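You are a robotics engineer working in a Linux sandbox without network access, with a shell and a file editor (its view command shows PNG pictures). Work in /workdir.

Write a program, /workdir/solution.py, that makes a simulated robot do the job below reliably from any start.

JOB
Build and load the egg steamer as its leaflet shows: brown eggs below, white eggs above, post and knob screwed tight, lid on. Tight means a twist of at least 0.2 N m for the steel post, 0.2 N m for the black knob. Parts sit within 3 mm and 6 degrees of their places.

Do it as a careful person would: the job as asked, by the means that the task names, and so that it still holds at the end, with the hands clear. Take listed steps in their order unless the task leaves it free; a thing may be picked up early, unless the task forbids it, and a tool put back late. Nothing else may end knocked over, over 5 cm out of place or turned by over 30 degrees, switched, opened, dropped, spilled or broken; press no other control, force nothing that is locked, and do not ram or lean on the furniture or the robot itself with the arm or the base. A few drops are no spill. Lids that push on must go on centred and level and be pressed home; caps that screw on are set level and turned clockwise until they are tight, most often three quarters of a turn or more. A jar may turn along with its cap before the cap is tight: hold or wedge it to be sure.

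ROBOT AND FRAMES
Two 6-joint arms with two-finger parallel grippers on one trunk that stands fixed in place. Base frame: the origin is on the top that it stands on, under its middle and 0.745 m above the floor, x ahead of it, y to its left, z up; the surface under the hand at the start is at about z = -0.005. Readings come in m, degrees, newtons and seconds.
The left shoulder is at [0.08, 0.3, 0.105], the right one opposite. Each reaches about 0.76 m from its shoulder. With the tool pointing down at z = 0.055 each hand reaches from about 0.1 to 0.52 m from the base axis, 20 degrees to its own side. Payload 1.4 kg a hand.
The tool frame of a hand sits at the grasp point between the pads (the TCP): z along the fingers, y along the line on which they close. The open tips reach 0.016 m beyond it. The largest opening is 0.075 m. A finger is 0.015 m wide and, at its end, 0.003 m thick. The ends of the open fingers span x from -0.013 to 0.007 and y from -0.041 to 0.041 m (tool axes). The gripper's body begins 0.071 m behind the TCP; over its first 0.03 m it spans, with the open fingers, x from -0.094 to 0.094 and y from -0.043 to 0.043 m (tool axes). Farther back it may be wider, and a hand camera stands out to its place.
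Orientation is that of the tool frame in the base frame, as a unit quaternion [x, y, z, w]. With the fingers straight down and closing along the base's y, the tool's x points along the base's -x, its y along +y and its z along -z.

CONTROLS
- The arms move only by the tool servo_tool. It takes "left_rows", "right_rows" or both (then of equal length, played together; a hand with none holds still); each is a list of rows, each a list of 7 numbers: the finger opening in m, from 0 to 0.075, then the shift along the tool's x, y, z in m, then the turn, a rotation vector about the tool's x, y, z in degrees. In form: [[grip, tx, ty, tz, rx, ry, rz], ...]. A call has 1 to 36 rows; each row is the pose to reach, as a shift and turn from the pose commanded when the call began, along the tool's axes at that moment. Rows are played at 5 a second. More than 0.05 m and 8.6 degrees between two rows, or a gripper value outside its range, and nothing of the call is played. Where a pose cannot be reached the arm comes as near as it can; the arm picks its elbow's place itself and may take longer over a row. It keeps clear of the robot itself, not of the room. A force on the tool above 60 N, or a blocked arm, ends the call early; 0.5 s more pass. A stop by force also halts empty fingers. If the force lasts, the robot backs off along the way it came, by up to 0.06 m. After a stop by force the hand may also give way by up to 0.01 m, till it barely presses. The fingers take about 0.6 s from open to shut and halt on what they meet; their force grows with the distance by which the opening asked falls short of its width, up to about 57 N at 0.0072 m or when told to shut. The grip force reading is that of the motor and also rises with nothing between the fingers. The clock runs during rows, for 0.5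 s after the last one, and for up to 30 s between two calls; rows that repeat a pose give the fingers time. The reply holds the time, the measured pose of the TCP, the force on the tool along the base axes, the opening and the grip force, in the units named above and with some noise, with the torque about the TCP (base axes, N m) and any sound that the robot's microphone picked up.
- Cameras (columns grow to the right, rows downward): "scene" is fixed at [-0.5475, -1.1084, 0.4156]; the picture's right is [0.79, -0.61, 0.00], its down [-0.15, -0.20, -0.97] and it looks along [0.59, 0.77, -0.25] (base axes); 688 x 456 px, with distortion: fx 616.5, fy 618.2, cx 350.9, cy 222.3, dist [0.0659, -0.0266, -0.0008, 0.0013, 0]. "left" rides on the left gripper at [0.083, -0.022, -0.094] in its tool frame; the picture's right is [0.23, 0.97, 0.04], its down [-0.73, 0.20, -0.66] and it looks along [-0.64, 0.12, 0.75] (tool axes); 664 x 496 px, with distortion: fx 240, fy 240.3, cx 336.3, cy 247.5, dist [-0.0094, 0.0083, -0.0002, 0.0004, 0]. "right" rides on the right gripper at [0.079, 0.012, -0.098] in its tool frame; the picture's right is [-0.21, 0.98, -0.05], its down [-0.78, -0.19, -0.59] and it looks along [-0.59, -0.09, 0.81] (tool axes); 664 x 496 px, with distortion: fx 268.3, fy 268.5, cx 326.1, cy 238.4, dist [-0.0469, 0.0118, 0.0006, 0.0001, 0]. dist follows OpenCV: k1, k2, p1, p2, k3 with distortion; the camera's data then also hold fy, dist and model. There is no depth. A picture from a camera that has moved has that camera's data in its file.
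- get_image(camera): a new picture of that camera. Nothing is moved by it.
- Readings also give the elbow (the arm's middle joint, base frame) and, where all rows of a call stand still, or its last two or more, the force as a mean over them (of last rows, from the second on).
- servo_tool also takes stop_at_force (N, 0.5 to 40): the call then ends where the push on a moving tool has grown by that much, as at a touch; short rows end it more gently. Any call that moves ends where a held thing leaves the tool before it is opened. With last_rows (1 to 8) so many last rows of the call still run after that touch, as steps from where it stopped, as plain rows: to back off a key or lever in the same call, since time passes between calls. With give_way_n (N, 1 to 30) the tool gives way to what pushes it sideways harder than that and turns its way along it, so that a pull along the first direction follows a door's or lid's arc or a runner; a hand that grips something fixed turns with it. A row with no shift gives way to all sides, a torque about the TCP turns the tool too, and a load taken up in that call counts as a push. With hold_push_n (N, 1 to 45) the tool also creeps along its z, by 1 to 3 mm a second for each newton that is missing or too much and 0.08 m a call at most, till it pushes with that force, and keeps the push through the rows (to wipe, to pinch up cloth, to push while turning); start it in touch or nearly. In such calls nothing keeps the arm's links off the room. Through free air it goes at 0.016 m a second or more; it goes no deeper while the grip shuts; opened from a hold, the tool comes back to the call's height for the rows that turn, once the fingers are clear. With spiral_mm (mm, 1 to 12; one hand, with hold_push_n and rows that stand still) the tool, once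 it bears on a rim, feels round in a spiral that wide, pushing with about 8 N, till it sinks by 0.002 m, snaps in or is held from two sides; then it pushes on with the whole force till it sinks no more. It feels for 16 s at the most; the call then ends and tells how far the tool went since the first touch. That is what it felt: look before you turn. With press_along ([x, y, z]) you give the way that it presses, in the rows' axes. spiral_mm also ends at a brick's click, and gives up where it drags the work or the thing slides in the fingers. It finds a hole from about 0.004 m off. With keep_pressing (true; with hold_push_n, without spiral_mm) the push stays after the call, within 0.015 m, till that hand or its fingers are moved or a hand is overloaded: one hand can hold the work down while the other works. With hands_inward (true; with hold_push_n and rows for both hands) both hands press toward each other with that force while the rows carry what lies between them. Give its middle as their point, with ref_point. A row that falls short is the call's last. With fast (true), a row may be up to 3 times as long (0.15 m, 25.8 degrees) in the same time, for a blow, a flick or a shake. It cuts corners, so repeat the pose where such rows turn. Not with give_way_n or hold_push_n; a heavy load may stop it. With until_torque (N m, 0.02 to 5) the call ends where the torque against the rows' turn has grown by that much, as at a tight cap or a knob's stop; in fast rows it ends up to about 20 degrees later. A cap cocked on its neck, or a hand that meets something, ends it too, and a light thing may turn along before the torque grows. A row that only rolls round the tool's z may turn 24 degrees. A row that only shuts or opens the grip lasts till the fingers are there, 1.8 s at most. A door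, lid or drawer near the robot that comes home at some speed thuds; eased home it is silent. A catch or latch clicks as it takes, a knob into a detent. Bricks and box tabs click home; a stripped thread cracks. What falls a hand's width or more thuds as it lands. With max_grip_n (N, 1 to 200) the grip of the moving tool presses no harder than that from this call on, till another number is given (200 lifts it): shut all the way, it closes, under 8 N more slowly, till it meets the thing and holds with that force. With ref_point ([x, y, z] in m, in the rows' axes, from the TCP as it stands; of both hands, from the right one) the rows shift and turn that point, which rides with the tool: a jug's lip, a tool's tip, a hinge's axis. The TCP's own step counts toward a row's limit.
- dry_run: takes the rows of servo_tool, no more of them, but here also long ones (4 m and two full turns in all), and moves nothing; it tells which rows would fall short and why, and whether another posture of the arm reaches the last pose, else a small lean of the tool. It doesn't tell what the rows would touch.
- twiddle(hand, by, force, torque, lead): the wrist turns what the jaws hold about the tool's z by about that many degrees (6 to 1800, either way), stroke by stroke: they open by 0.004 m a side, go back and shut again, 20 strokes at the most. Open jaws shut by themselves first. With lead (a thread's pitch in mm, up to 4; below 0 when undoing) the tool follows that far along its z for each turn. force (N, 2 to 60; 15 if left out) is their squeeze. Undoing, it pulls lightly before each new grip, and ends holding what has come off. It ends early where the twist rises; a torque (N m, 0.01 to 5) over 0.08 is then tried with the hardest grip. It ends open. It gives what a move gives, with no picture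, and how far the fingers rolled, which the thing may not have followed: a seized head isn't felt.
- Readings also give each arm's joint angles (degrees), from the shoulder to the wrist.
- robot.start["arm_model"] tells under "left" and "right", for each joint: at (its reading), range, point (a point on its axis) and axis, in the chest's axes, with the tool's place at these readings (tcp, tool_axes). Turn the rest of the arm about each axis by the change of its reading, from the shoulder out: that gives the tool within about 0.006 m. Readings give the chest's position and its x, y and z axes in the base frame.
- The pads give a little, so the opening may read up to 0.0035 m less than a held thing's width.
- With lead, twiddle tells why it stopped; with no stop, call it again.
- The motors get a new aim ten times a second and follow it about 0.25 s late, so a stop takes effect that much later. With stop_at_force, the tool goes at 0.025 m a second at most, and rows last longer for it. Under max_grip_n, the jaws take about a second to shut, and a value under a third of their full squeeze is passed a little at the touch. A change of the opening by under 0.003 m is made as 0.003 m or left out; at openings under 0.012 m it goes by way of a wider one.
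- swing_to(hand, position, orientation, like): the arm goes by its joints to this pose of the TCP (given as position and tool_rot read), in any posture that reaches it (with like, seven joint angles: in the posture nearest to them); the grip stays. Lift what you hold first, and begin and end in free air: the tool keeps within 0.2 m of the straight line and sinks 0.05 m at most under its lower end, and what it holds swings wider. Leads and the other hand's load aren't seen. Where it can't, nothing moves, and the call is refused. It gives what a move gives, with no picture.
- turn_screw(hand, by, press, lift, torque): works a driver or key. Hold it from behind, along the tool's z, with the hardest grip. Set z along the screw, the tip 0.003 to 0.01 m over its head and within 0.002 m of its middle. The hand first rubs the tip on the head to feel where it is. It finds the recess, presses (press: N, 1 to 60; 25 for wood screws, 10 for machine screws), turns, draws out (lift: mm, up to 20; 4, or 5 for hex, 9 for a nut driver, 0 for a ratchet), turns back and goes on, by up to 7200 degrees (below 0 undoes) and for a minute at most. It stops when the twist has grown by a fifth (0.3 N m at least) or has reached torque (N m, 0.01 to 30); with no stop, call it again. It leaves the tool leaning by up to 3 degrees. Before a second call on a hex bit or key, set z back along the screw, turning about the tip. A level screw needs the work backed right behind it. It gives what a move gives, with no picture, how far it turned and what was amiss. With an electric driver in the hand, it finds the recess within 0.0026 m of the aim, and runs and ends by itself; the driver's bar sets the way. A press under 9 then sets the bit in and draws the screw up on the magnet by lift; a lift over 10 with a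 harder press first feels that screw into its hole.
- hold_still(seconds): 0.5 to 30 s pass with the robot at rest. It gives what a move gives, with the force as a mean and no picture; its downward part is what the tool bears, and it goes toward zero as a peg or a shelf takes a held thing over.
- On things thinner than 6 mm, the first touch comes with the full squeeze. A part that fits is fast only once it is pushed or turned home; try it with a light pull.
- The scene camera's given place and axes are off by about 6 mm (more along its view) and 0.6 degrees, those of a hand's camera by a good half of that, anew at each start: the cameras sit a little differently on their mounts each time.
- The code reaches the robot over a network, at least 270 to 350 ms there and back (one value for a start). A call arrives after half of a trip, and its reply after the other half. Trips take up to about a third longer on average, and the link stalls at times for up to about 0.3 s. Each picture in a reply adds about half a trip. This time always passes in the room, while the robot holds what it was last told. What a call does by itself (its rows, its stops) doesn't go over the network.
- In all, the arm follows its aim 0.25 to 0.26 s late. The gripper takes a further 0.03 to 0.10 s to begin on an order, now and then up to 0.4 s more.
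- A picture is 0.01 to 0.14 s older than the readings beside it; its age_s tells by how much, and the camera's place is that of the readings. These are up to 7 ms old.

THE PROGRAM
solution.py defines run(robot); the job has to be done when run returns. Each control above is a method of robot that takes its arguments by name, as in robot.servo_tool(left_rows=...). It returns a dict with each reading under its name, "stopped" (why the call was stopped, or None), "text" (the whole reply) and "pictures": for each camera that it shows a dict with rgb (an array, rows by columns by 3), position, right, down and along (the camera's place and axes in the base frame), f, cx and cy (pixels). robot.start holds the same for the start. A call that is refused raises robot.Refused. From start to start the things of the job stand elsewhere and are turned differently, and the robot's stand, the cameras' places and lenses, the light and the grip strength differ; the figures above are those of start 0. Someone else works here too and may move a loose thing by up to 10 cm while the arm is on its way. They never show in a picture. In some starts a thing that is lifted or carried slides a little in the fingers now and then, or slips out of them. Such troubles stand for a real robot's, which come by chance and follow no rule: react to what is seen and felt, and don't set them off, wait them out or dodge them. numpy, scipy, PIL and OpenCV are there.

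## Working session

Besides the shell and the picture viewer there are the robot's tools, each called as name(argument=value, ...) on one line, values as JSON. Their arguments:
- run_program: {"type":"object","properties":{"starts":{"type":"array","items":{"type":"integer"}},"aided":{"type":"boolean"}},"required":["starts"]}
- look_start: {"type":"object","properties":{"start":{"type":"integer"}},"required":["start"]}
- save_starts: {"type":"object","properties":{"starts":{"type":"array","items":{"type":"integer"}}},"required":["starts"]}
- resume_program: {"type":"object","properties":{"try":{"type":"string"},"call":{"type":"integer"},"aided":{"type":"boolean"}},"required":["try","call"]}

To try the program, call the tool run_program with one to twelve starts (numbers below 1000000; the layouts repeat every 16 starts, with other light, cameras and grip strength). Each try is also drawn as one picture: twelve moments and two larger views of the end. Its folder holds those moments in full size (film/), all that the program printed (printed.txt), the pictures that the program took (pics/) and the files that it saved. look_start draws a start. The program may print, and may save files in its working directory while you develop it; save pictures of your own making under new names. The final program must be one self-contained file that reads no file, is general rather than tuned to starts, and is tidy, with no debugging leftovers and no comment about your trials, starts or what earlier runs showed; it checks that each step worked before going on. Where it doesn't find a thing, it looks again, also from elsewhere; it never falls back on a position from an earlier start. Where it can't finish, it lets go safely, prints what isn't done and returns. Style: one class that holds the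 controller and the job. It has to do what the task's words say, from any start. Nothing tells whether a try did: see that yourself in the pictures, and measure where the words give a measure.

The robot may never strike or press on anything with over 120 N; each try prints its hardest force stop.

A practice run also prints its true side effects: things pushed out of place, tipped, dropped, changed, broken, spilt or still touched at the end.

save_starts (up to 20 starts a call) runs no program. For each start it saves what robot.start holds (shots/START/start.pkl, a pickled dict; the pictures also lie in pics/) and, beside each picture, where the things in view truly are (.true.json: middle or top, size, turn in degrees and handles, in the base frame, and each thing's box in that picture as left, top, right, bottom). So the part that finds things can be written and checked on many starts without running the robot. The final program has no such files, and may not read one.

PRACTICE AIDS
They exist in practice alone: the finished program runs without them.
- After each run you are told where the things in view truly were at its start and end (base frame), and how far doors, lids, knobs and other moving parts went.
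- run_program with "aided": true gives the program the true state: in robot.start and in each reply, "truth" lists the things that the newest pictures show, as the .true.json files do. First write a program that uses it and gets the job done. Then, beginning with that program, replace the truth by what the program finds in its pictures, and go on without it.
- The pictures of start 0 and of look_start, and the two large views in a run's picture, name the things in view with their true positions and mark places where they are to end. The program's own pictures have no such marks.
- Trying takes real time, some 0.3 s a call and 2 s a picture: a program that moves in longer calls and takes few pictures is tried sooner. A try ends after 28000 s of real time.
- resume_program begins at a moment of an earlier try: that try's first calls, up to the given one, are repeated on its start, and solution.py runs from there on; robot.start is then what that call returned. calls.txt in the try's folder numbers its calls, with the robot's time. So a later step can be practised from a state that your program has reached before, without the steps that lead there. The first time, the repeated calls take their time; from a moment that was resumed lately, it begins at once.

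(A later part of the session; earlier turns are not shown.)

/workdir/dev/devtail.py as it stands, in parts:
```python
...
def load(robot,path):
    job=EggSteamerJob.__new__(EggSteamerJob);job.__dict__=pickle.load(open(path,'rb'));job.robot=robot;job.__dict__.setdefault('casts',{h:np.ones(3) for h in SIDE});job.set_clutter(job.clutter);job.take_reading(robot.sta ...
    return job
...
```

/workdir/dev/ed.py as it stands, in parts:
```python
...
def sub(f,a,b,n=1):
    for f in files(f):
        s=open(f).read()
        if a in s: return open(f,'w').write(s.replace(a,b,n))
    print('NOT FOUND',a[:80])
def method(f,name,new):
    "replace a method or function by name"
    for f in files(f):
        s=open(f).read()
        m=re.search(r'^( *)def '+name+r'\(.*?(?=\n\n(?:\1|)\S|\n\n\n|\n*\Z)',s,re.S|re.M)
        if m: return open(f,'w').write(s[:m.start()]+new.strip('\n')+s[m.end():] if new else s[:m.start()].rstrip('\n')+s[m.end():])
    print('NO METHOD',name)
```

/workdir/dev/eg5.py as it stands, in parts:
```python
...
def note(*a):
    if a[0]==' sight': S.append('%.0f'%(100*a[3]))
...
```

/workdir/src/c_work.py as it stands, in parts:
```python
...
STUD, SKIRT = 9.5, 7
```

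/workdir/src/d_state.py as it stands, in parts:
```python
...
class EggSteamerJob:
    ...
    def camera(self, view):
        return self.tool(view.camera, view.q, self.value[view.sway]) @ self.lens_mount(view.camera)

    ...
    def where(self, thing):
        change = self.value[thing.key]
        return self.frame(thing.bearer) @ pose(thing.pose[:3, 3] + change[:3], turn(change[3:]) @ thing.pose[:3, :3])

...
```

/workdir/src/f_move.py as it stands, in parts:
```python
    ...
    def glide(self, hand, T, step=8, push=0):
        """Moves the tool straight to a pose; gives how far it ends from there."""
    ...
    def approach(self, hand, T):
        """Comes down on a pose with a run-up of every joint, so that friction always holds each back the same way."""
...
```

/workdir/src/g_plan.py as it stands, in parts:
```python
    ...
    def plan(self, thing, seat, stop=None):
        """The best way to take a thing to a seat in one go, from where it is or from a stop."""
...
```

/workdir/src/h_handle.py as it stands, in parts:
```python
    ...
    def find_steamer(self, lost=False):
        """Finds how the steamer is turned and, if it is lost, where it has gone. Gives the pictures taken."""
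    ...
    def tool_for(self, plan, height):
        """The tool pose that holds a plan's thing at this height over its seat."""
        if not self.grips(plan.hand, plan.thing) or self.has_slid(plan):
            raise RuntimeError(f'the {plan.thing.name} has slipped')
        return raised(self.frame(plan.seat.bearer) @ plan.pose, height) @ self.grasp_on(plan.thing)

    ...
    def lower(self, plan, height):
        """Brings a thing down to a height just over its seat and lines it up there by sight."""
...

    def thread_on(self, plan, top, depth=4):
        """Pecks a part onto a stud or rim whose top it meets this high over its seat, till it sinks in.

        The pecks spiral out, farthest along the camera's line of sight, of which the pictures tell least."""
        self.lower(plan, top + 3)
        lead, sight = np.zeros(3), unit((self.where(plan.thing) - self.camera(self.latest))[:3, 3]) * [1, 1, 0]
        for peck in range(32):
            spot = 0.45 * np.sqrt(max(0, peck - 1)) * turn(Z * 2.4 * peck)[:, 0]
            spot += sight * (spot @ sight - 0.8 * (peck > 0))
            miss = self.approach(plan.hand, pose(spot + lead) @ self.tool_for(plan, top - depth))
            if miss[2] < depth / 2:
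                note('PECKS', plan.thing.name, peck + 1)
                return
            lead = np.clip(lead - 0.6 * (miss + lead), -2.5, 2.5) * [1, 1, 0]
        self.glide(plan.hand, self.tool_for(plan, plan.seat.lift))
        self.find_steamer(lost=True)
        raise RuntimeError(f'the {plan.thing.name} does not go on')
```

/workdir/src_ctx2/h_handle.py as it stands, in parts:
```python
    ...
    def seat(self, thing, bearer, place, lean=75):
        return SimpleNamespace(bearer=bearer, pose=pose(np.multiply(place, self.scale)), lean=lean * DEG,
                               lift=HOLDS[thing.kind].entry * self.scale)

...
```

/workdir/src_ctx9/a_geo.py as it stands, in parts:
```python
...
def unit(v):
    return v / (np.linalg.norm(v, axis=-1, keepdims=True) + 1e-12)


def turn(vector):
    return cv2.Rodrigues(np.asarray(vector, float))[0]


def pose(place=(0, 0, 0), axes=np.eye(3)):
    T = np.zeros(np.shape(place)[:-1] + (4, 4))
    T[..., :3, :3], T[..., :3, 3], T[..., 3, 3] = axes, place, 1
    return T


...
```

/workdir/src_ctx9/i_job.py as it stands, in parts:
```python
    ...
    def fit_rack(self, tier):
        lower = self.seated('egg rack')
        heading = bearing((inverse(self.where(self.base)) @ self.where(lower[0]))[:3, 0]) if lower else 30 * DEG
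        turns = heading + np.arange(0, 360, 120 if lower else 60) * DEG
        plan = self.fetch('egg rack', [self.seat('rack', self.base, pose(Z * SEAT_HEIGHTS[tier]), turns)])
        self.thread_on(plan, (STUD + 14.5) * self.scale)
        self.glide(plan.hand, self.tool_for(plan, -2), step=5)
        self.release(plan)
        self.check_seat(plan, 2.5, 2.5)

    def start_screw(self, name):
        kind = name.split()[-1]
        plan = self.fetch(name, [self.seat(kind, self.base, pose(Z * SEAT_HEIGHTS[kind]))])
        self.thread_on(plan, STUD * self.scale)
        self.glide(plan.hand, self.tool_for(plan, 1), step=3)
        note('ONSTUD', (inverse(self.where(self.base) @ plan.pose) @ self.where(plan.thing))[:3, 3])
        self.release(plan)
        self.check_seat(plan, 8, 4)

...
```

```bash
cd /workdir && PYTHONPATH=dev python3 - <<'E'
from ed import *
method('h','thread_on','''    def thread_on(self, plan, top, depth=4):
        """Pecks a part onto a stud or rim whose top it meets this high over its seat. Gives the shift at which it sinks in.

        The pecks spiral out, farthest along the camera's line of sight, of which the pictures tell least."""
        self.lower(plan, top + 3)
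        sight = unit((self.where(plan.thing) - self.camera(self.latest))[:3, 3]) * [1, 1, 0]
        lead, heights = np.zeros(3), []
        for peck in range(36):
            spot = 0.45 * np.sqrt(max(0, peck - 1)) * turn(Z * 2.4 * peck)[:, 0]
            spot += sight * (spot @ sight - 0.6 * (peck > 0))
            miss = self.approach(plan.hand, pose(spot + lead) @ self.tool_for(plan, top - depth))
            heights.append(miss[2])
            if miss[2] < max(depth, np.median(heights)) - depth / 2:
                note('PECKS', plan.thing.name, peck + 1)
                return pose(spot)
            lead = np.clip(lead - 0.6 * (miss + lead), -2.5, 2.5) * [1, 1, 0]
        self.glide(plan.hand, self.tool_for(plan, plan.seat.lift))
        self.find_steamer(lost=True)
        raise RuntimeError(f'the {plan.thing.name} does not go on')
''')
sub('i','''        self.thread_on(plan, (STUD + 14.5) * self.scale)
        self.glide(plan.hand, self.tool_for(plan, -2), step=5)''','''        shift = self.thread_on(plan, (STUD + 14.5) * self.scale)
        self.glide(plan.hand, shift @ self.tool_for(plan, -2), step=5)''')
sub('i','''        self.thread_on(plan, STUD * self.scale)
        self.glide(plan.hand, self.tool_for(plan, 1), step=3)''','''        shift = self.thread_on(plan, STUD * self.scale)
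        self.glide(plan.hand, shift @ self.tool_for(plan, 1), step=3)''')
E
tail -22 src/h_handle.py; awk '$1>=625 && $1<=715' runs/055_start499/notes.txt | grep "PICK\|est white\|rethink\|gripped\|MOVED\|RELOC\|SEAT" | cut -c1-170; tail -5 runs/055_start527/notes.txt | cut -c1-200; ls runs/055_start527
```

```text
                 resting_spread(plan.thing.kind, tilt(plan.pose) > 0.3))
        plan.thing.studied = False

    def thread_on(self, plan, top, depth=4):
        """Pecks a part onto a stud or rim whose top it meets this high over its seat. Gives the shift at which it sinks in.

        The pecks spiral out, farthest along the camera's line of sight, of which the pictures tell least."""
        self.lower(plan, top + 3)
        sight = unit((self.where(plan.thing) - self.camera(self.latest))[:3, 3]) * [1, 1, 0]
        lead, heights = np.zeros(3), []
        for peck in range(36):
            spot = 0.45 * np.sqrt(max(0, peck - 1)) * turn(Z * 2.4 * peck)[:, 0]
            spot += sight * (spot @ sight - 0.6 * (peck > 0))
            miss = self.approach(plan.hand, pose(spot + lead) @ self.tool_for(plan, top - depth))
            heights.append(miss[2])
            if miss[2] < max(depth, np.median(heights)) - depth / 2:
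                note('PECKS', plan.thing.name, peck + 1)
                return pose(spot)
            lead = np.clip(lead - 0.6 * (miss + lead), -2.5, 2.5) * [1, 1, 0]
        self.glide(plan.hand, self.tool_for(plan, plan.seat.lift))
        self.find_steamer(lost=True)
        raise RuntimeError(f'the {plan.thing.name} does not go on')
627   est white egg [ 140.54 -289.57   15.83] z0 15.8 tilt 113.7 true ([140.0, -291.0, 14.0], 113, 167.0, [-19.0, 48.0])
630 gripped 50.80 48.30 15.80
632   est white egg [ 158.14 -297.49   61.08] z0 61.1 tilt 114.0 true ([157.0, -298.0, 61.0], 114, 168.0, [28.0, 95.0])
635   est white egg [458.14  55.11  42.92] z0 42.9 tilt 89.3 true ([458.0, 52.0, 44.0], 89, -23.0, [17.0, 71.0])
635   est white egg [240.04 -16.74 115.18] z0 115.2 tilt 0.2 true ([239.0, -18.0, 114.0], 0, 163.0, [86.0, 141.0])
635   est white egg [220.95 -77.38 115.31] z0 115.3 tilt 0.2 true ([219.0, -78.0, 114.0], 0, -162.0, [87.0, 141.0])
639   est white egg [458.86  54.19  23.05] z0 23.1 tilt 89.9 true ([457.0, 54.0, 23.0], 89, -24.0, [-4.0, 49.0])
647 MOVED white egg [0.456, 0.053, 0.015] [-1.  5. -1.] 96
659 rethink white egg [ 0.35  0.28  0.33 -0.52 -0.56  0.45 -0.64  0.4   0.44 -0.37  0.43  0.29 -0.63  0.33  0.29  0.33 -0.47  0.47 -0.54 -0.43  0.46  0.47  0.38 -0.69  0.
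659 PICK white egg right 18.78 lean 127.16 RELAY
661   est white egg [456.    52.65  10.62] z0 10.6 tilt 154.6 true ([456.0, 58.0, 14.0], 96, -25.0, [-13.0, 41.0])
663   est white egg [456.    52.65  10.62] z0 10.6 tilt 154.6 true ([456.0, 58.0, 14.0], 96, -25.0, [-13.0, 41.0])
663 RELOCATE white egg [456.    52.65  10.62] 0
666 PICK white egg right 19.16 lean 127.16 RELAY
668   est white egg [456.    52.65  10.62] z0 10.6 tilt 154.6 true ([456.0, 58.0, 14.0], 96, -25.0, [-13.0, 41.0])
670   est white egg [456.    52.65  10.62] z0 10.6 tilt 154.6 true ([456.0, 58.0, 14.0], 96, -25.0, [-13.0, 41.0])
670 RELOCATE white egg [456.    52.65  10.62] 0
673 PICK white egg right 18.52 lean 127.16 RELAY
675   est white egg [456.    52.65  10.62] z0 10.6 tilt 154.6 true ([456.0, 58.0, 14.0], 96, -25.0, [-13.0, 41.0])
677   est white egg [456.    52.65  10.62] z0 10.6 tilt 154.6 true ([456.0, 58.0, 14.0], 96, -25.0, [-13.0, 41.0])
677 RELOCATE white egg [456.    52.65  10.62] 0
680 PICK white egg right 18.78 lean 127.16 RELAY
682   est white egg [456.    52.65  10.62] z0 10.6 tilt 154.6 true ([456.0, 58.0, 14.0], 96, -25.0, [-13.0, 41.0])
684   est white egg [455.34  56.29  12.09] z0 12.1 tilt 131.3 true ([456.0, 58.0, 14.0], 96, -25.0, [-13.0, 41.0])
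684 PICK white egg left 17.17 lean 106.82 RELAY
688   est white egg [455.66  59.08  13.23] z0 13.2 tilt 111.7 true ([456.0, 58.0, 14.0], 96, -25.0, [-13.0, 41.0])
688 PICK white egg left 4.37 lean 75.00 
690   est white egg [455.82  59.39  13.61] z0 13.6 tilt 109.4 true ([456.0, 58.0, 14.0], 96, -25.0, [-13.0, 41.0])
692   est white egg [455.85  59.27  14.2 ] z0 14.2 tilt 107.0 true ([456.0, 58.0, 14.0], 96, -25.0, [-13.0, 41.0])
700   est white egg [455.88  59.21  14.23] z0 14.2 tilt 106.3 true ([456.0, 58.0, 14.0], 96, -25.0, [-13.0, 41.0])
703 gripped 41.10 41.86 17.10
705   est white egg [454.37  58.03  55.46] z0 55.5 tilt 106.3 true ([454.0, 57.0, 53.0], 96, -25.0, [26.0, 81.0])
707   est white egg [173.4  -30.79 130.04] z0 130.0 tilt 35.9 true ([173.0, -33.0, 128.0], 26, -120.0, [92.0, 164.0])
707   est white egg [239.75 -16.15 115.24] z0 115.2 tilt 0.2 true ([239.0, -18.0, 114.0], 0, 163.0, [86.0, 141.0])
707   est white egg [220.58 -76.76 115.38] z0 115.4 tilt 0.2 true ([219.0, -78.0, 114.0], 0, -162.0, [87.0, 141.0])
714   est white egg [178.27 -29.22 121.34] z0 121.3 tilt 35.1 true ([178.0, -31.0, 119.0], 26, -119.0, [83.0, 155.0])
713 ASKED left [ 20.31 171.08  20.28] [ 0.6   0.3  -0.74] 26.63 2.94 xxxxxxxxxxxxxxxxxxxx left hand would fall short: row 11, 12, 13, 14, 15, 16, 17, 18, 19, 20, 21, 22, 23, 24, 25, 26, 27, 28, 29, 30
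714 EXTRA dry_run {'left hand would fall short': "row 10, 11, 12, 13, 14, 15, 16, 17, 18, 19, 20, 21, 22, 23, 24, 25, 26, 27, 28, 29, 30, 31, 32, 33, 34, 35, 36 (row 10: the arm would meet the robot's
714 ASKED left [ 22.28 173.59  22.62] [ 0.67  0.03 -0.74] 2.62 -13.06 xxxxxxxxxxxxxxxxxxxx left hand would fall short: row 10, 11, 12, 13, 14, 15, 16, 17, 18, 19, 20, 21, 22, 23, 24, 25, 26, 27, 28, 2
714 RELOCATE brown egg [ 25.62 173.74  21.  ] 0
714 path 0 1244.82 True True
job_01_c42_t125.4.pkl
job_02_c69_t176.0.pkl
job_03_c101_t240.2.pkl
job_04_c247_t527.6.pkl
job_05_c259_t574.0.pkl
job_06_c374_t672.4.pkl
job_07_c558_t789.0.pkl
notes.txt
ov
pics
printed.txt
solution.py
st
```

```bash
cd /workdir; cat runs/055_start527/printed.txt; grep "STEP\|PICK\|TROUBLE\|MOVED\|RELOC\|SEAT\|STOPPED" runs/055_start527/notes.txt | cut -c1-120; grep "^41 \|^40 " runs/055_start527/notes.txt | cut -c1-100 | head -40; grep ASKED runs/055_start527/notes.txt | cut -c1-95 | awk 'NR%9==0' | head -50; ls -l --time-style=full-iso runs/055_start527/notes.txt runs/055_start527/job_07* runs/055_start499/notes.txt; ls runs/055_start527/ov | tail -5
```

```text
2 STEP finding the parts 2.90 14:43:24 MB 143 cpu 1.29
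42 STEP the lower rack 125.40 14:47:29 MB 321 cpu 65.42
42 PICK egg rack left 0.09 lean 16.00 
68 SEAT egg rack True [ 0.01 -0.45  0.04] 0.18
69 STEP setting the post on its stud 176.00 14:48:11 MB 321 cpu 68.09
69 PICK steel post right 2.17 lean 60.00 
100 SEAT steel post True [ 0.01 -0.07  3.18] 0.80
101 STEP tightening the post 240.20 14:49:01 MB 321 cpu 71.72
247 STEP finding the lower rack's holes 527.60 14:53:04 MB 321 cpu 73.82
259 STEP a brown egg 574.00 14:53:35 MB 321 cpu 79.69
342 PICK brown egg left 0.30 lean 8.00 
373 SEAT brown egg True [-0.14 -0.07  0.6 ] 0.35
374 STEP a brown egg 672.40 14:55:22 MB 321 cpu 95.69
527 PICK brown egg left 1.99 lean 16.00 
557 SEAT brown egg True [0.12 0.05 0.49] 0.54
558 STEP a brown egg 789.00 14:57:12 MB 321 cpu 106.54
714 RELOCATE brown egg [ 25.62 173.74  21.  ] 0
40 path 0 437.06 True True
41 egg rack 1.02[ 210 -150]
41 egg rack 0.85[516 375]
41 glass collar 0.79[ 432 -159]
41 glass collar 0.46[462  36]
41 brown egg 1.05[144 120]
41 brown egg 1.01[120 222]
41 brown egg 0.97[ 24 174]
41 brown egg 0.47[ 321 -483]
41 brown egg 0.53[ 192 -396]
41 brown egg 0.42[ 219 -504]
41 brown egg 0.76[144 120]L
41 brown egg 0.79[144 120]L
41 brown egg 0.59[120 222]L
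41 brown egg 0.60[120 222]L
41 brown egg 0.67[ 399 -519]L
41 brown egg 0.67[ 399 -519]L
41 brown egg 0.68[ 393 -597]L
41 brown egg 0.64[ 393 -597]L
41 brown egg 0.49[ 324 -489]L
41 brown egg 0.49[ 324 -489]L
41 brown egg 0.67[ 192 -396]L
41 brown egg 0.71[ 192 -396]L
41 glass lid 0.75[465  33]
41 white egg 0.92[429 192]
41 white egg 0.83[165  27]
41 white egg 0.95[150 342]
41 white egg 0.45[594 192]
41 white egg 0.47[606 -99]
41 white egg 0.75[435 189]L
41 white egg 0.75[435 189]L
41 white egg 0.61[165  33]L
41 white egg 0.61[165  33]L
41 white egg 0.58[150 348]L
41 white egg 0.54[150 348]L
41 white egg 0.47[597 192]L
41 white egg 0.42[630 -90]L
41 white egg 0.43[630 -90]L
41 white egg 0.44[579 111]L
41 white egg 0.45[579 111]L
269 ASKED left [ 24.71 173.68  23.6 ] [ 0.13  0.05 -0.99] 19.47 -1.61 xxxxxxxxxxxxxxxxxxxx left
278 ASKED left [ 26.61 174.5   23.46] [-0.25 -0.12 -0.96] 25.47 -6.61 ..xxxxxxxxxxxxxxxxxx left
287 ASKED left [ 24.67 173.82  23.6 ] [ 0.14  0.02 -0.99] 7.47 -8.47 ..xxxxxxxxxxxxxxxxxx left 
296 ASKED left [ 23.99 173.73  23.46] [ 0.27  0.04 -0.96] 7.47 -8.70 xxxxxxxxxxxxxxxxxxxx left 
305 ASKED left [ 26.66 174.37  23.46] [-0.26 -0.09 -0.96] 19.47 -10.78 ..xxxxxxxxxxxxxxxxxx lef
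314 ASKED left [ 26.87 170.75  23.65] [ 0.  0. -1.] 115.47 -9.18 ..xxxxxxxxxxxxxxxxxx left hand
323 ASKED left [ 25.82 171.98  24.42] [ 0.06 -0.27 -0.96] 103.47 -13.06 ..xxxxxxxxxxx.xxxx.x le
332 ASKED left [ 26.94 169.44  22.49] [-0.09  0.26 -0.96] 109.47 -3.68 ..xxxxxxxxxxxxxxxxxx lef
341 ASKED left [ 27.62 175.29  22.89] [-0.45 -0.28 -0.85] 31.47 -11.81 ..xxxxxxxxxxxxxxxxxx lef
383 ASKED left [ 25.65 172.48  23.51] [-0.04  0.27 -0.96] 98.23 -0.98 ..xxxxxxxxxxxxxxxxxx left
392 ASKED left [ 22.17 172.64  23.7 ] [ 0.  0. -1.] 20.23 2.34 ..xxxxxxxxxxxxxxxxxx left hand w
401 ASKED left [ 24.77 173.75  23.65] [ 0.14  0.02 -0.99] 8.23 -8.13 xxxxxxxxxxxxxxxxxxxx left 
410 ASKED left [ 26.32 170.45  23.7 ] [ 0.  0. -1.] 104.23 -1.84 ..xxxxxxxxxxxxxxxxxx left hand
419 ASKED left [ 21.99 173.35  23.7 ] [ 0.  0. -1.] 8.23 -4.32 ..xxxxxxxxxxxxxxxxxx left hand w
428 ASKED left [ 26.19 171.86  23.23] [-0.15  0.4  -0.91] 110.24 -7.35 ..xxxxxxxxxxxxxxxxxx lef
437 ASKED left [ 26.14 171.16  24.14] [ 0.03 -0.13 -0.99] 104.23 -7.68 ..xxxxxxxxxxx.xxxx.x lef
446 ASKED left [ 26.95 171.48  22.85] [-0.3   0.47 -0.83] 122.24 -13.01 ..xxxxxxxxxxxxxxxxxx le
455 ASKED left [ 28.5  169.03  20.89] [-0.3   0.47 -0.83] 122.24 -10.55 ..xxxxxxxxxxxxxxxxxx le
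464 ASKED left [ 29.14 170.06  21.76] [-0.29  0.3  -0.91] 134.24 -14.81 ..xxxxxxxxxxxxxxxxxx le
473 ASKED left [ 25.15 174.47  23.65] [ 0.06 -0.12 -0.99] 116.23 -15.64 ..xxxxxxxxxxxxxxxxxx le
482 ASKED left [ 29.14 169.18  20.08] [-0.41  0.53 -0.74] 128.24 -13.59 ..xxxxxxxxxxxxxxxxxx le
492 ASKED left [ 25.17 173.71  24.8 ] [-0.48 -0.23 -0.85] 26.24 -13.32 ..xxxxxxxxxxxxxxxxxx lef
501 ASKED left [ 26.21 168.62  21.75] [-0.06  0.42 -0.91] 98.23 -13.52 ..xxxxxxxxxxxxxxxxxx lef
510 ASKED right [ 25.97 172.8   24.69] [-0.32  0.65 -0.69] -63.76 -18.16 xxxxxxxxxxxxxxxxxxxx r
519 ASKED left [ 20.64 170.81  20.89] [ 0.47  0.3  -0.83] 32.22 1.63 xxxxxxxxxxxxxxxxxxxx left 
560 ASKED left [ 25.   173.43  23.86] [ 0.12  0.06 -0.99] 26.63 1.15 ..xxxxxxxxxxxxxxxxxx left 
569 ASKED left [ 25.8  173.07  23.86] [-0.04  0.13 -0.99] 104.64 -4.03 ..xxxxxxxxxxxxxxxxxx lef
578 ASKED left [ 21.73 172.27  23.37] [ 0.13  0.05 -0.99] 20.63 2.03 ..xxxxxxxxxxxxxxxxxx left 
587 ASKED left [ 26.29 173.92  23.86] [-0.13 -0.03 -0.99] 14.64 -8.75 ..xxxxxxxxxxxxxxxxxx left
596 ASKED left [ 26.82 169.15  22.74] [-0.07  0.27 -0.96] 104.64 -0.99 ..xxxxxxxxxxxxxxxxxx lef
605 ASKED left [ 26.37 171.76  23.44] [-0.15  0.4  -0.91] 110.64 -7.35 ..xxxxxxxxxxxxxxxxxx lef
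614 ASKED left [ 23.76 173.04  24.67] [-0.26 -0.1  -0.96] 20.64 -7.08 xxxxxxxxxxxxxxxxxxxx left
623 ASKED left [ 25.84 169.    22.74] [-0.01  0.28 -0.96] 92.64 -4.73 ...xxxxxxxxxx....... left
632 ASKED left [ 26.16 171.7   23.44] [-0.11  0.41 -0.91] 104.64 -9.34 ..xxxxxxxxxxxxxxxxxx lef
641 ASKED left [ 29.18 169.29  21.09] [-0.35  0.44 -0.83] 128.64 -13.01 ..xxxxxxxxxxxxxxxxxx le
650 ASKED left [ 27.48 168.8   21.96] [-0.15  0.4  -0.91] 110.64 -9.76 ..xxxxxxxxxxxxxxxxxx lef
659 ASKED left [ 27.71 171.13  22.62] [-0.42  0.52 -0.74] 128.65 -15.66 ..xxxxxxxxxxxxxxxxxx le
668 ASKED left [ 27.59 171.75  23.05] [-0.39  0.4  -0.83] 134.64 -17.21 ..xxxxxxxxxxxxxxxxxx le
677 ASKED left [ 26.32 171.88  24.67] [ 0.1  -0.26 -0.96] 110.63 -15.73 ..xxxxxxxxxxxxxxxxxx le
686 ASKED left [ 26.03 172.65  24.9 ] [ 0.14 -0.38 -0.91] 110.63 -17.34 ..xxxxxxxxxxxxxxxxxx le
695 ASKED left [ 29.8  169.51  20.28] [-0.47  0.48 -0.74] 134.65 -15.71 ..xxxxxxxxxxxxxxxxxx le
704 ASKED right [ 26.42 172.14  24.74] [-0.35  0.7  -0.62] -63.35 -12.09 ..xxxxxxxxxxxxxxxxxx r
713 ASKED left [ 20.31 171.08  20.28] [ 0.6   0.3  -0.74] 26.63 2.94 xxxxxxxxxxxxxxxxxxxx left 
-rw-r--r-- 1 agent agent  164607 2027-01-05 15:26:04.186457436 +0000 runs/055_start499/notes.txt
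-rw-r--r-- 1 agent agent 2919248 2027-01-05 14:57:12.276847753 +0000 runs/055_start527/job_07_c558_t789.0.pkl
-rw-r--r-- 1 agent agent  268542 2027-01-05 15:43:16.573504260 +0000 runs/055_start527/notes.txt
537.jpg
542.jpg
544.jpg
547.jpg
557.jpg
```

look_start(start=527)

```text
time_s: 0.0
left_position: [0.3964, 0.2956, 0.1311]
left_tool_rot: [0.0, 1.0, -0.004, -0.004]
left_contact_force: [-0.4, -0.2, 0.1]
left_ft_torque: [0.01, -0.01, -0.02]
left_gripper_width: 0.0749
left_grip_force: 0.1
left_joint angles: [0.5, 25.0, 0.0, 72.7, 82.8, 89.6, 0.5]
left_elbow: [0.1918, 0.299, 0.3439]
right_position: [0.3943, -0.2953, 0.1312]
right_tool_rot: [0.0, 1.0, 0.004, -0.007]
right_contact_force: [-0.5, -0.6, 0.4]
right_ft_torque: [0.03, -0.03, 0.01]
right_gripper_width: 0.0749
right_grip_force: 0.0
right_joint angles: [0.5, 24.8, 0.0, 73.0, 83.0, 89.6, 0.5]
right_elbow: [0.1909, -0.2988, 0.3451]
chest position: [-0.0001, 0.0002, 0.105]
chest axes: [[1.0, 0.0, 0.0], [0.0, 1.0, 0.0], [0.0, 0.0, 1.0]]
pictures: runs/056_start527/pics/000_scene.png, runs/056_start527/pics/000_right.png, runs/056_start527/pics/000_left.png
```

```bash
cd /workdir && grep "^55[89]\|^5[6-9][0-9]\|^[67][0-9][0-9]" runs/055_start527/notes.txt | grep ASKED | sed 's/ hand would fall short.*(row/ (row/' | cut -c1-200 | grep -v "xxxxxxxxxxxxxxxx\|^.....ASKEDX" | head -30; echo; grep "^55[89]\|^5[6-9][0-9]\|^[67][0-9][0-9]" runs/055_start527/notes.txt | grep "ASKED right" | sed 's/ hand would fall short.*(row/ (row/' | cut -c1-240; for r in runs/*_start15 runs/*_start31 runs/*_start47 runs/*_start63 runs/*_start111; do [ -f $r/notes.txt ] && echo $r $(grep "^4[01] brown egg [01].[089]" $r/notes.txt | head -3 | cut -d' ' -f4-) $(grep "PICK brown" $r/notes.txt | cut -d' ' -f5- | tr '\n' ';'); done; python3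 - <<'E'
import json,glob
for s in (15,31,47,63,207,223,239,3,19,35,211,227):
    T=[]
    for f in glob.glob(f'/workdir/shots/{s}/**/*.true.json',recursive=True):
        d=json.load(open(f));d=d if isinstance(d,list) else d.get('things',d)
        T+=[(o['name'][:5],tuple(round(x*1000) for x in o['centre'])) for o in d if o['name'].endswith(' egg')]
    print(s,sorted(t for t in set(T) if t[1][0]<200))
E
```

```text
575 ASKED left [ 25.68 172.36  23.71] [-0.01  0.28 -0.96] 92.64 -2.97 ..xxxxxxxxxxx..xxx.x left (row 19: the arm would meet the robot's body; short by 0.012 m and 0.0 degrees; no clear posture reaches
581 ASKED left [ 21.9  171.88  23.37] [ 0.12  0.06 -0.99] 26.63 1.09 ..xxxxxxxxxxx..xxxx. left (row 14: the arm would meet the robot's body; short by 0.005 m and 189.0 degrees; no clear posture reache
582 ASKED left [ 26.33 169.05  22.74] [-0.04  0.27 -0.96] 98.64 2.24 ..xxxxxxxxxxx.xxxx.x left (row 19: the arm would meet the robot's body; short by 0.014 m and 0.0 degrees; no clear posture reaches 
583 ASKED left [ 26.25 169.63  23.37] [-0.02  0.14 -0.99] 98.64 0.75 ..xxx.......x...x..x left (row 19: the arm would meet the robot's body; short by 0.013 m and 0.0 degrees; no clear posture reaches 
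586 ASKED left [ 25.04 173.37  23.86] [ 0.12  0.08 -0.99] 32.63 -6.00 ..xxxxxxxxxxx..xx.x. left (row 14: the arm would meet the robot's body; short by 0.005 m and 193.0 degrees; no clear posture reach
597 ASKED left [ 22.49 172.17  23.9 ] [ 0.  0. -1.] 26.63 -2.95 ..xxx.....x.x..x..x. left (row 14: joint 6 at its end (1 is at the shoulder); short by 0.006 m and 186.0 degrees; another posture of the
600 ASKED left [ 23.14 172.5   24.34] [-0.12 -0.06 -0.99] 26.64 -3.75 ..xxxxxxxxxxx..xxxx. left (row 14: joint 6 at its end (1 is at the shoulder); short by 0.006 m and 186.0 degrees; another posture 
618 ASKED left [ 27.33 174.84  23.47] [-0.34 -0.22 -0.91] 32.64 -8.52 ..xxxxxxxxxxx.xx.xxx left (row 14: joint 4, 6 at its end (1 is at the shoulder); short by 0.006 m and 186.0 degrees; no clear post
619 ASKED left [ 26.32 171.06  24.34] [ 0.04 -0.13 -0.99] 104.63 -7.83 ..xxxxxxxxxxx.xxxxxx left (row 19: the arm would meet the robot's body; short by 0.016 m and 0.0 degrees; no clear posture reache
623 ASKED left [ 25.84 169.    22.74] [-0.01  0.28 -0.96] 92.64 -4.73 ...xxxxxxxxxx....... left (row 20: the arm would meet the robot's body; short by 0.019 m and 0.0 degrees; no clear posture reaches
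637 ASKED left [ 26.78 174.48  23.71] [-0.23 -0.15 -0.96] 32.64 -11.30 ..xxxxxxxxxxx..xxxx. left (row 14: joint 6 at its end (1 is at the shoulder); short by 0.006 m and 189.0 degrees; no clear postur
653 ASKED left [ 26.12 171.82  24.67] [ 0.07 -0.27 -0.96] 104.63 -13.60 ..xxxxxxxxxxx.xxxx.x left (row 19: the arm would meet the robot's body; short by 0.007 m and 0.0 degrees; no clear posture reach
654 ASKED left [ 26.21 174.12  23.86] [-0.12 -0.07 -0.99] 32.63 -13.52 ..xxxxxxxxxxx..xxxx. left (row 14: joint 6 at its end (1 is at the shoulder); short by 0.005 m and 190.0 degrees; another posture
660 ASKED left [ 23.95 172.67  24.67] [-0.23 -0.15 -0.96] 32.64 -12.59 ...xxxxxxxxxx....... left (row 14: joint 6 at its end (1 is at the shoulder); short by 0.006 m and 191.0 degrees; another posture
669 ASKED left [ 25.41 175.1   23.71] [ 0.04 -0.27 -0.96] 98.63 -15.21 ..xxxxxxxxxxx.xxxxxx left (row 19: the arm would meet the robot's body; short by 0.009 m and 0.0 degrees; no clear posture reache
687 ASKED left [ 25.92 172.61  24.9 ] [ 0.1  -0.39 -0.91] 104.63 -17.34 ..xxxxxxxxxxx.xxxxxx left (row 19: the arm would meet the robot's body; short by 0.006 m and 0.0 degrees; no clear posture reach

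667 ASKED right [ 27.23 170.53  22.38] [-0.32  0.64 -0.69] -63.35 -15.21 ..xxxxxxxxxxxxxxxxxx right (row 19: the arm would meet the robot's body; short by 0.018 m and 0.0 degrees; no clear posture reaches the last pose from here; it does wi
674 ASKED right [ 27.56 170.71  22.38] [-0.39  0.61 -0.69] -57.35 -19.32 ..xxxxxxxxxxxxxxxxxx right (row 16: joint 4 at its end (1 is at the shoulder); short by 0.055 m and 232.0 degrees; no clear posture reaches the last pose from here)
692 ASKED right [ 26.14 172.7   24.9 ] [-0.32  0.64 -0.69] -63.35 -18.36 ..xxxxxxxxxxxxxxxxxx right (row 19: the arm would meet the robot's body; short by 0.018 m and 0.0 degrees; no clear posture reaches the last pose from here; it does wi
696 ASKED right [ 26.58 172.24  24.74] [-0.42  0.66 -0.62] -57.35 -14.48 ..xxxxxxxxxxxxxxxxxx right (row 16: joint 4 at its end (1 is at the shoulder); short by 0.054 m and 231.0 degrees; no clear posture reaches the last pose from here)
702 ASKED right [ 26.74 172.35  24.74] [-0.49  0.62 -0.62] -51.35 -16.60 ..xxxxxxxxxxxxxxxxxx right (row 16: joint 4 at its end (1 is at the shoulder); short by 0.052 m and 224.0 degrees; no clear posture reaches the last pose from here)
704 ASKED right [ 26.42 172.14  24.74] [-0.35  0.7  -0.62] -63.35 -12.09 ..xxxxxxxxxxxxxxxxxx right (row 19: the arm would meet the robot's body; short by 0.021 m and 0.0 degrees; no clear posture reaches the last pose from here; it does wi
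706 ASKED right [ 26.88 172.47  24.74] [-0.55  0.56 -0.62] -45.35 -19.63 ..xxxxxxxxxxxxxxxxxx right (row 15: the arm would meet the other arm; short by 0.054 m and 242.0 degrees; no clear posture reaches the last pose from here)
runs/021_start31
runs/023_start47 1.05[144 120] 1.02[120 222] 0.96[ 24 177] 0.63[144 120]L 0.49[ 192 -396] 0.46[120 222]L 0.45[ 393 -597]L 0.43[ 399 -519]L 0.43[ 480 -516]L 0.42[ 321 -480] 0.41[ 393 -594] 0.35[ 324 -486]L
runs/024_start47 1.04[144 120] 1.01[120 222] 0.97[ 21 177] 0.63[117 225]L 0.61[144 120]L 0.52[ 393 -594]L 0.47[ 192 -396] 0.47[ 393 -594] 0.43[ 477 -516]L 0.42[ 399 -519]L 0.39[ 219 -504] 0.35[ 321 -486]L
runs/025_start47 1.04[144 120] 1.01[120 222] 0.98[ 21 177] 0.60[117 225]L 0.57[144 123]L 0.54[ 399 -519]L 0.54[ 393 -597]L 0.51[ 192 -396] 0.45[ 393 -594] 0.42[ 477 -516]L 0.39[ 324 -486]L 0.39[ 321 -480]
runs/026_start47 1.05[144 120] 1.02[120 222] 0.97[ 21 177] 0.65[144 120]L 0.51[ 399 -519]L 0.51[ 393 -597]L 0.49[ 192 -396] 0.45[ 393 -594] 0.43[ 477 -516]L 0.41[120 222]L 0.41[ 219 -504] 0.35[ 324 -486]L left 0.14 lean 8.00 ;left 0.29 lean 58.00 ;left 2.30 lean 8.00 ;left 3.67 lean 34.00 ;left 9.13 lean 0.00 ;left 9.11 lean 0.00 ;left 12.56 lean 16.00 ;
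runs/027_start47
runs/028_start47 left 9.83 lean 8.00 ;left 0.23 lean 16.00 ;
runs/029_start63 1.06[144 120] 1.02[120 222] 0.98[ 21 177] left 0.12 lean 8.00 ;left 2.38 lean 16.00 ;left 5.16 lean 8.00 ;
runs/038_start111 1.05[144 120] 1.03[120 222] 0.99[ 21 177] left 0.12 lean 8.00 ;left 2.14 lean 16.00 ;left 4.82 lean 8.00 ;
15 [('brown', (26, 174, 20)), ('brown', (121, 221, 20)), ('brown', (145, 119, 20)), ('white', (151, 343, 20)), ('white', (166, 25, 20))]
31 [('brown', (26, 174, 20)), ('brown', (121, 221, 20)), ('brown', (145, 119, 20)), ('white', (151, 343, 20)), ('white', (166, 25, 20))]
47 []
63 []
207 [('brown', (26, 174, 20)), ('brown', (121, 221, 20)), ('brown', (145, 119, 20)), ('white', (151, 343, 20)), ('white', (166, 25, 20))]
223 [('brown', (26, 174, 20)), ('brown', (121, 221, 20)), ('brown', (145, 119, 20)), ('white', (151, 343, 20)), ('white', (166, 25, 20))]
239 [('brown', (26, 174, 20)), ('brown', (121, 221, 20)), ('brown', (145, 119, 20)), ('white', (151, 343, 20)), ('white', (166, 25, 20))]
3 [('white', (139, -258, 18)), ('white', (196, 147, 21))]
19 [('white', (146, -232, 14)), ('white', (196, 147, 21))]
35 [('white', (134, -224, 14)), ('white', (196, 147, 21))]
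211 [('white', (140, -231, 15)), ('white', (196, 147, 21))]
227 [('white', (125, -234, 14)), ('white', (196, 147, 21))]
```

View /workdir/runs/056_start527/pics/000_scene.png

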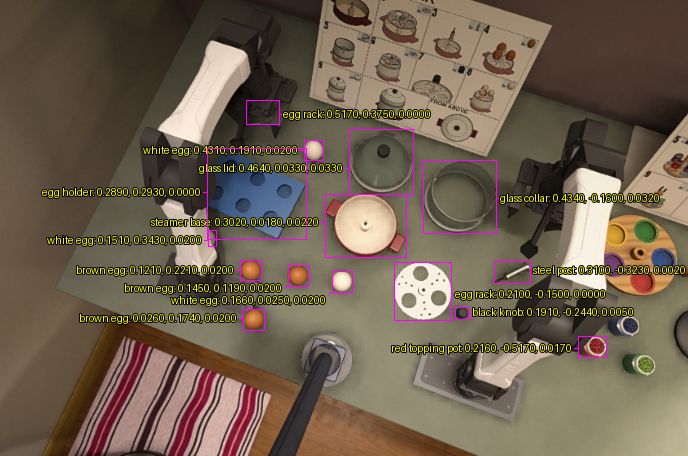

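```bash
cd /workdir; grep -n "def gripper_balls" -B32 -A32 src/*.py | cut -d- -f3- | cut -c1-135; grep "^713 EXTRA\|^583 EXTRA\|^597 EXTRA\|^704 EXTRA" runs/055_start527/notes.txt | sed 's/, 2[0-9]//g'
```

```text
def finger_corners(hand, opening):
    return [((edge + Y * opening / 2) * [1, side, 1], side)
            for edge, side in zip(FINGER_EDGES, (SIDE[hand], -SIDE[hand]))]


def finger_outline(hand, opening):
    counts = (4, 14, 10, 1, 4, 8) if opening > 60 else (4, 14, 10, 1)
    return np.vstack([segment(a + (b - a) * 0.06, b + (a - b) * 0.06, count, -side)
                      for corners, side in finger_corners(hand, opening)
                      for a, b, count in zip(corners, corners[1:], counts)])


def box_corners(*spans):
    return np.array(list(itertools.product(*spans)), float)


def gripper_mask(view, mount, opening):
    """False where the hand's camera sees its own gripper."""
    side, half = SIDE[view.camera], opening / 2
    bodies = [box_corners((-70, -16), (-40, 40), (-150, -70)), box_corners((-70, -2), (-42, 42), (-92, -68)),
              box_corners((-20, 5), (side * (half - 37), side * (half + 24)), (-76, -62)),
              box_corners((-90, -68), (0, -side * (half + 24)), (-76, -62))]
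    for corners, way in finger_corners(view.camera, opening):
        root = box_corners((-80, 4), (way * (half + 4), way * (half + 24)), (-64,))
        bodies += [np.vstack([corners[[0, 1, 2, 5, 6]], root]), corners[2:]]
    mask = np.zeros(view.free.shape, np.uint8)
    for body in bodies:
        cv2.fillConvexPoly(mask, cv2.convexHull(project(view, carry(inverse(mount), body)).round().astype(np.int32)), 1)
    return cv2.dilate(mask, cv2.getStructuringElement(cv2.MORPH_ELLIPSE, (7, 7))) == 0


src/b_shapes.py:200:def gripper_balls(opening, lens):
    """Balls (x, y, z, radius) that fill the fingers, the gripper's body and its camera."""
    balls = [(x, 1.5, z, 1.5) for x, z in ((0, 14.5), (4.3, 12.8), (-4, 11))]
    for z in (8, 3, -3, -10, -18, -27, -38, -52):
        radius = np.interp(z, [-55, -15, 16], [11.5, 3.1, 1.5])
        front, back = 8 - radius, np.interp(z, [-55, -35, 10], [-84, -46, -6]) + 1.3 * radius
        balls += [(x, radius, z, radius) for x in np.linspace(back, front, 4)]
    balls += [(x, 12, -72, 13) for x in (-82, -44, -7)]
    half = np.vstack([np.add(balls, [0, opening / 2, 0, 0]),
                      [(x, y, -86, 17) for x in (-76, -54, -32, -10) for y in (9, 28)]])
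    return np.vstack([half, half * [1, -1, 1, 1], [(-44, 0, z, 36) for z in (-115, -140, -166)],
                      [(*lens + [6, 0, -8], 22), (45, lens[1] / 2, -115, 14), (15, 0, -120, 14)]])
583 EXTRA dry_run {'left hand would fall short': "row 19, 33, 36 (row 19: the arm would meet the robot's body; short by 0.013 m and 0.0 degrees; no clear posture reaches the last pose from here; it does with the tool turned by [-8.0, -12.0, -2.0] degrees about the base axes)"}
597 EXTRA dry_run {'left hand would fall short': 'row 14, 19, 32, 35 (row 14: joint 6 at its end (1 is at the shoulder); short by 0.006 m and 186.0 degrees; another posture of the arm reaches the last pose)'}
704 EXTRA dry_run {'right hand would fall short': "row 19, 30, 31, 32, 33, 34, 35, 36 (row 19: the arm would meet the robot's body; short by 0.021 m and 0.0 degrees; no clear posture reaches the last pose from here; it does with the tool turned by [-12.0, -22.0, -17.0] degrees about the base axes)"}
713 EXTRA dry_run {'left hand would fall short': "row 11, 12, 13, 14, 15, 16, 17, 18, 19, 30, 31, 32, 33, 34, 35, 36 (row 11: the arm would meet the robot's body; short by 0.014 m and 14.0 degrees; no clear posture reaches the last pose from here; it does with the tool turned by [12.0, -6.0, 8.0] degrees about the base axes)"}
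```

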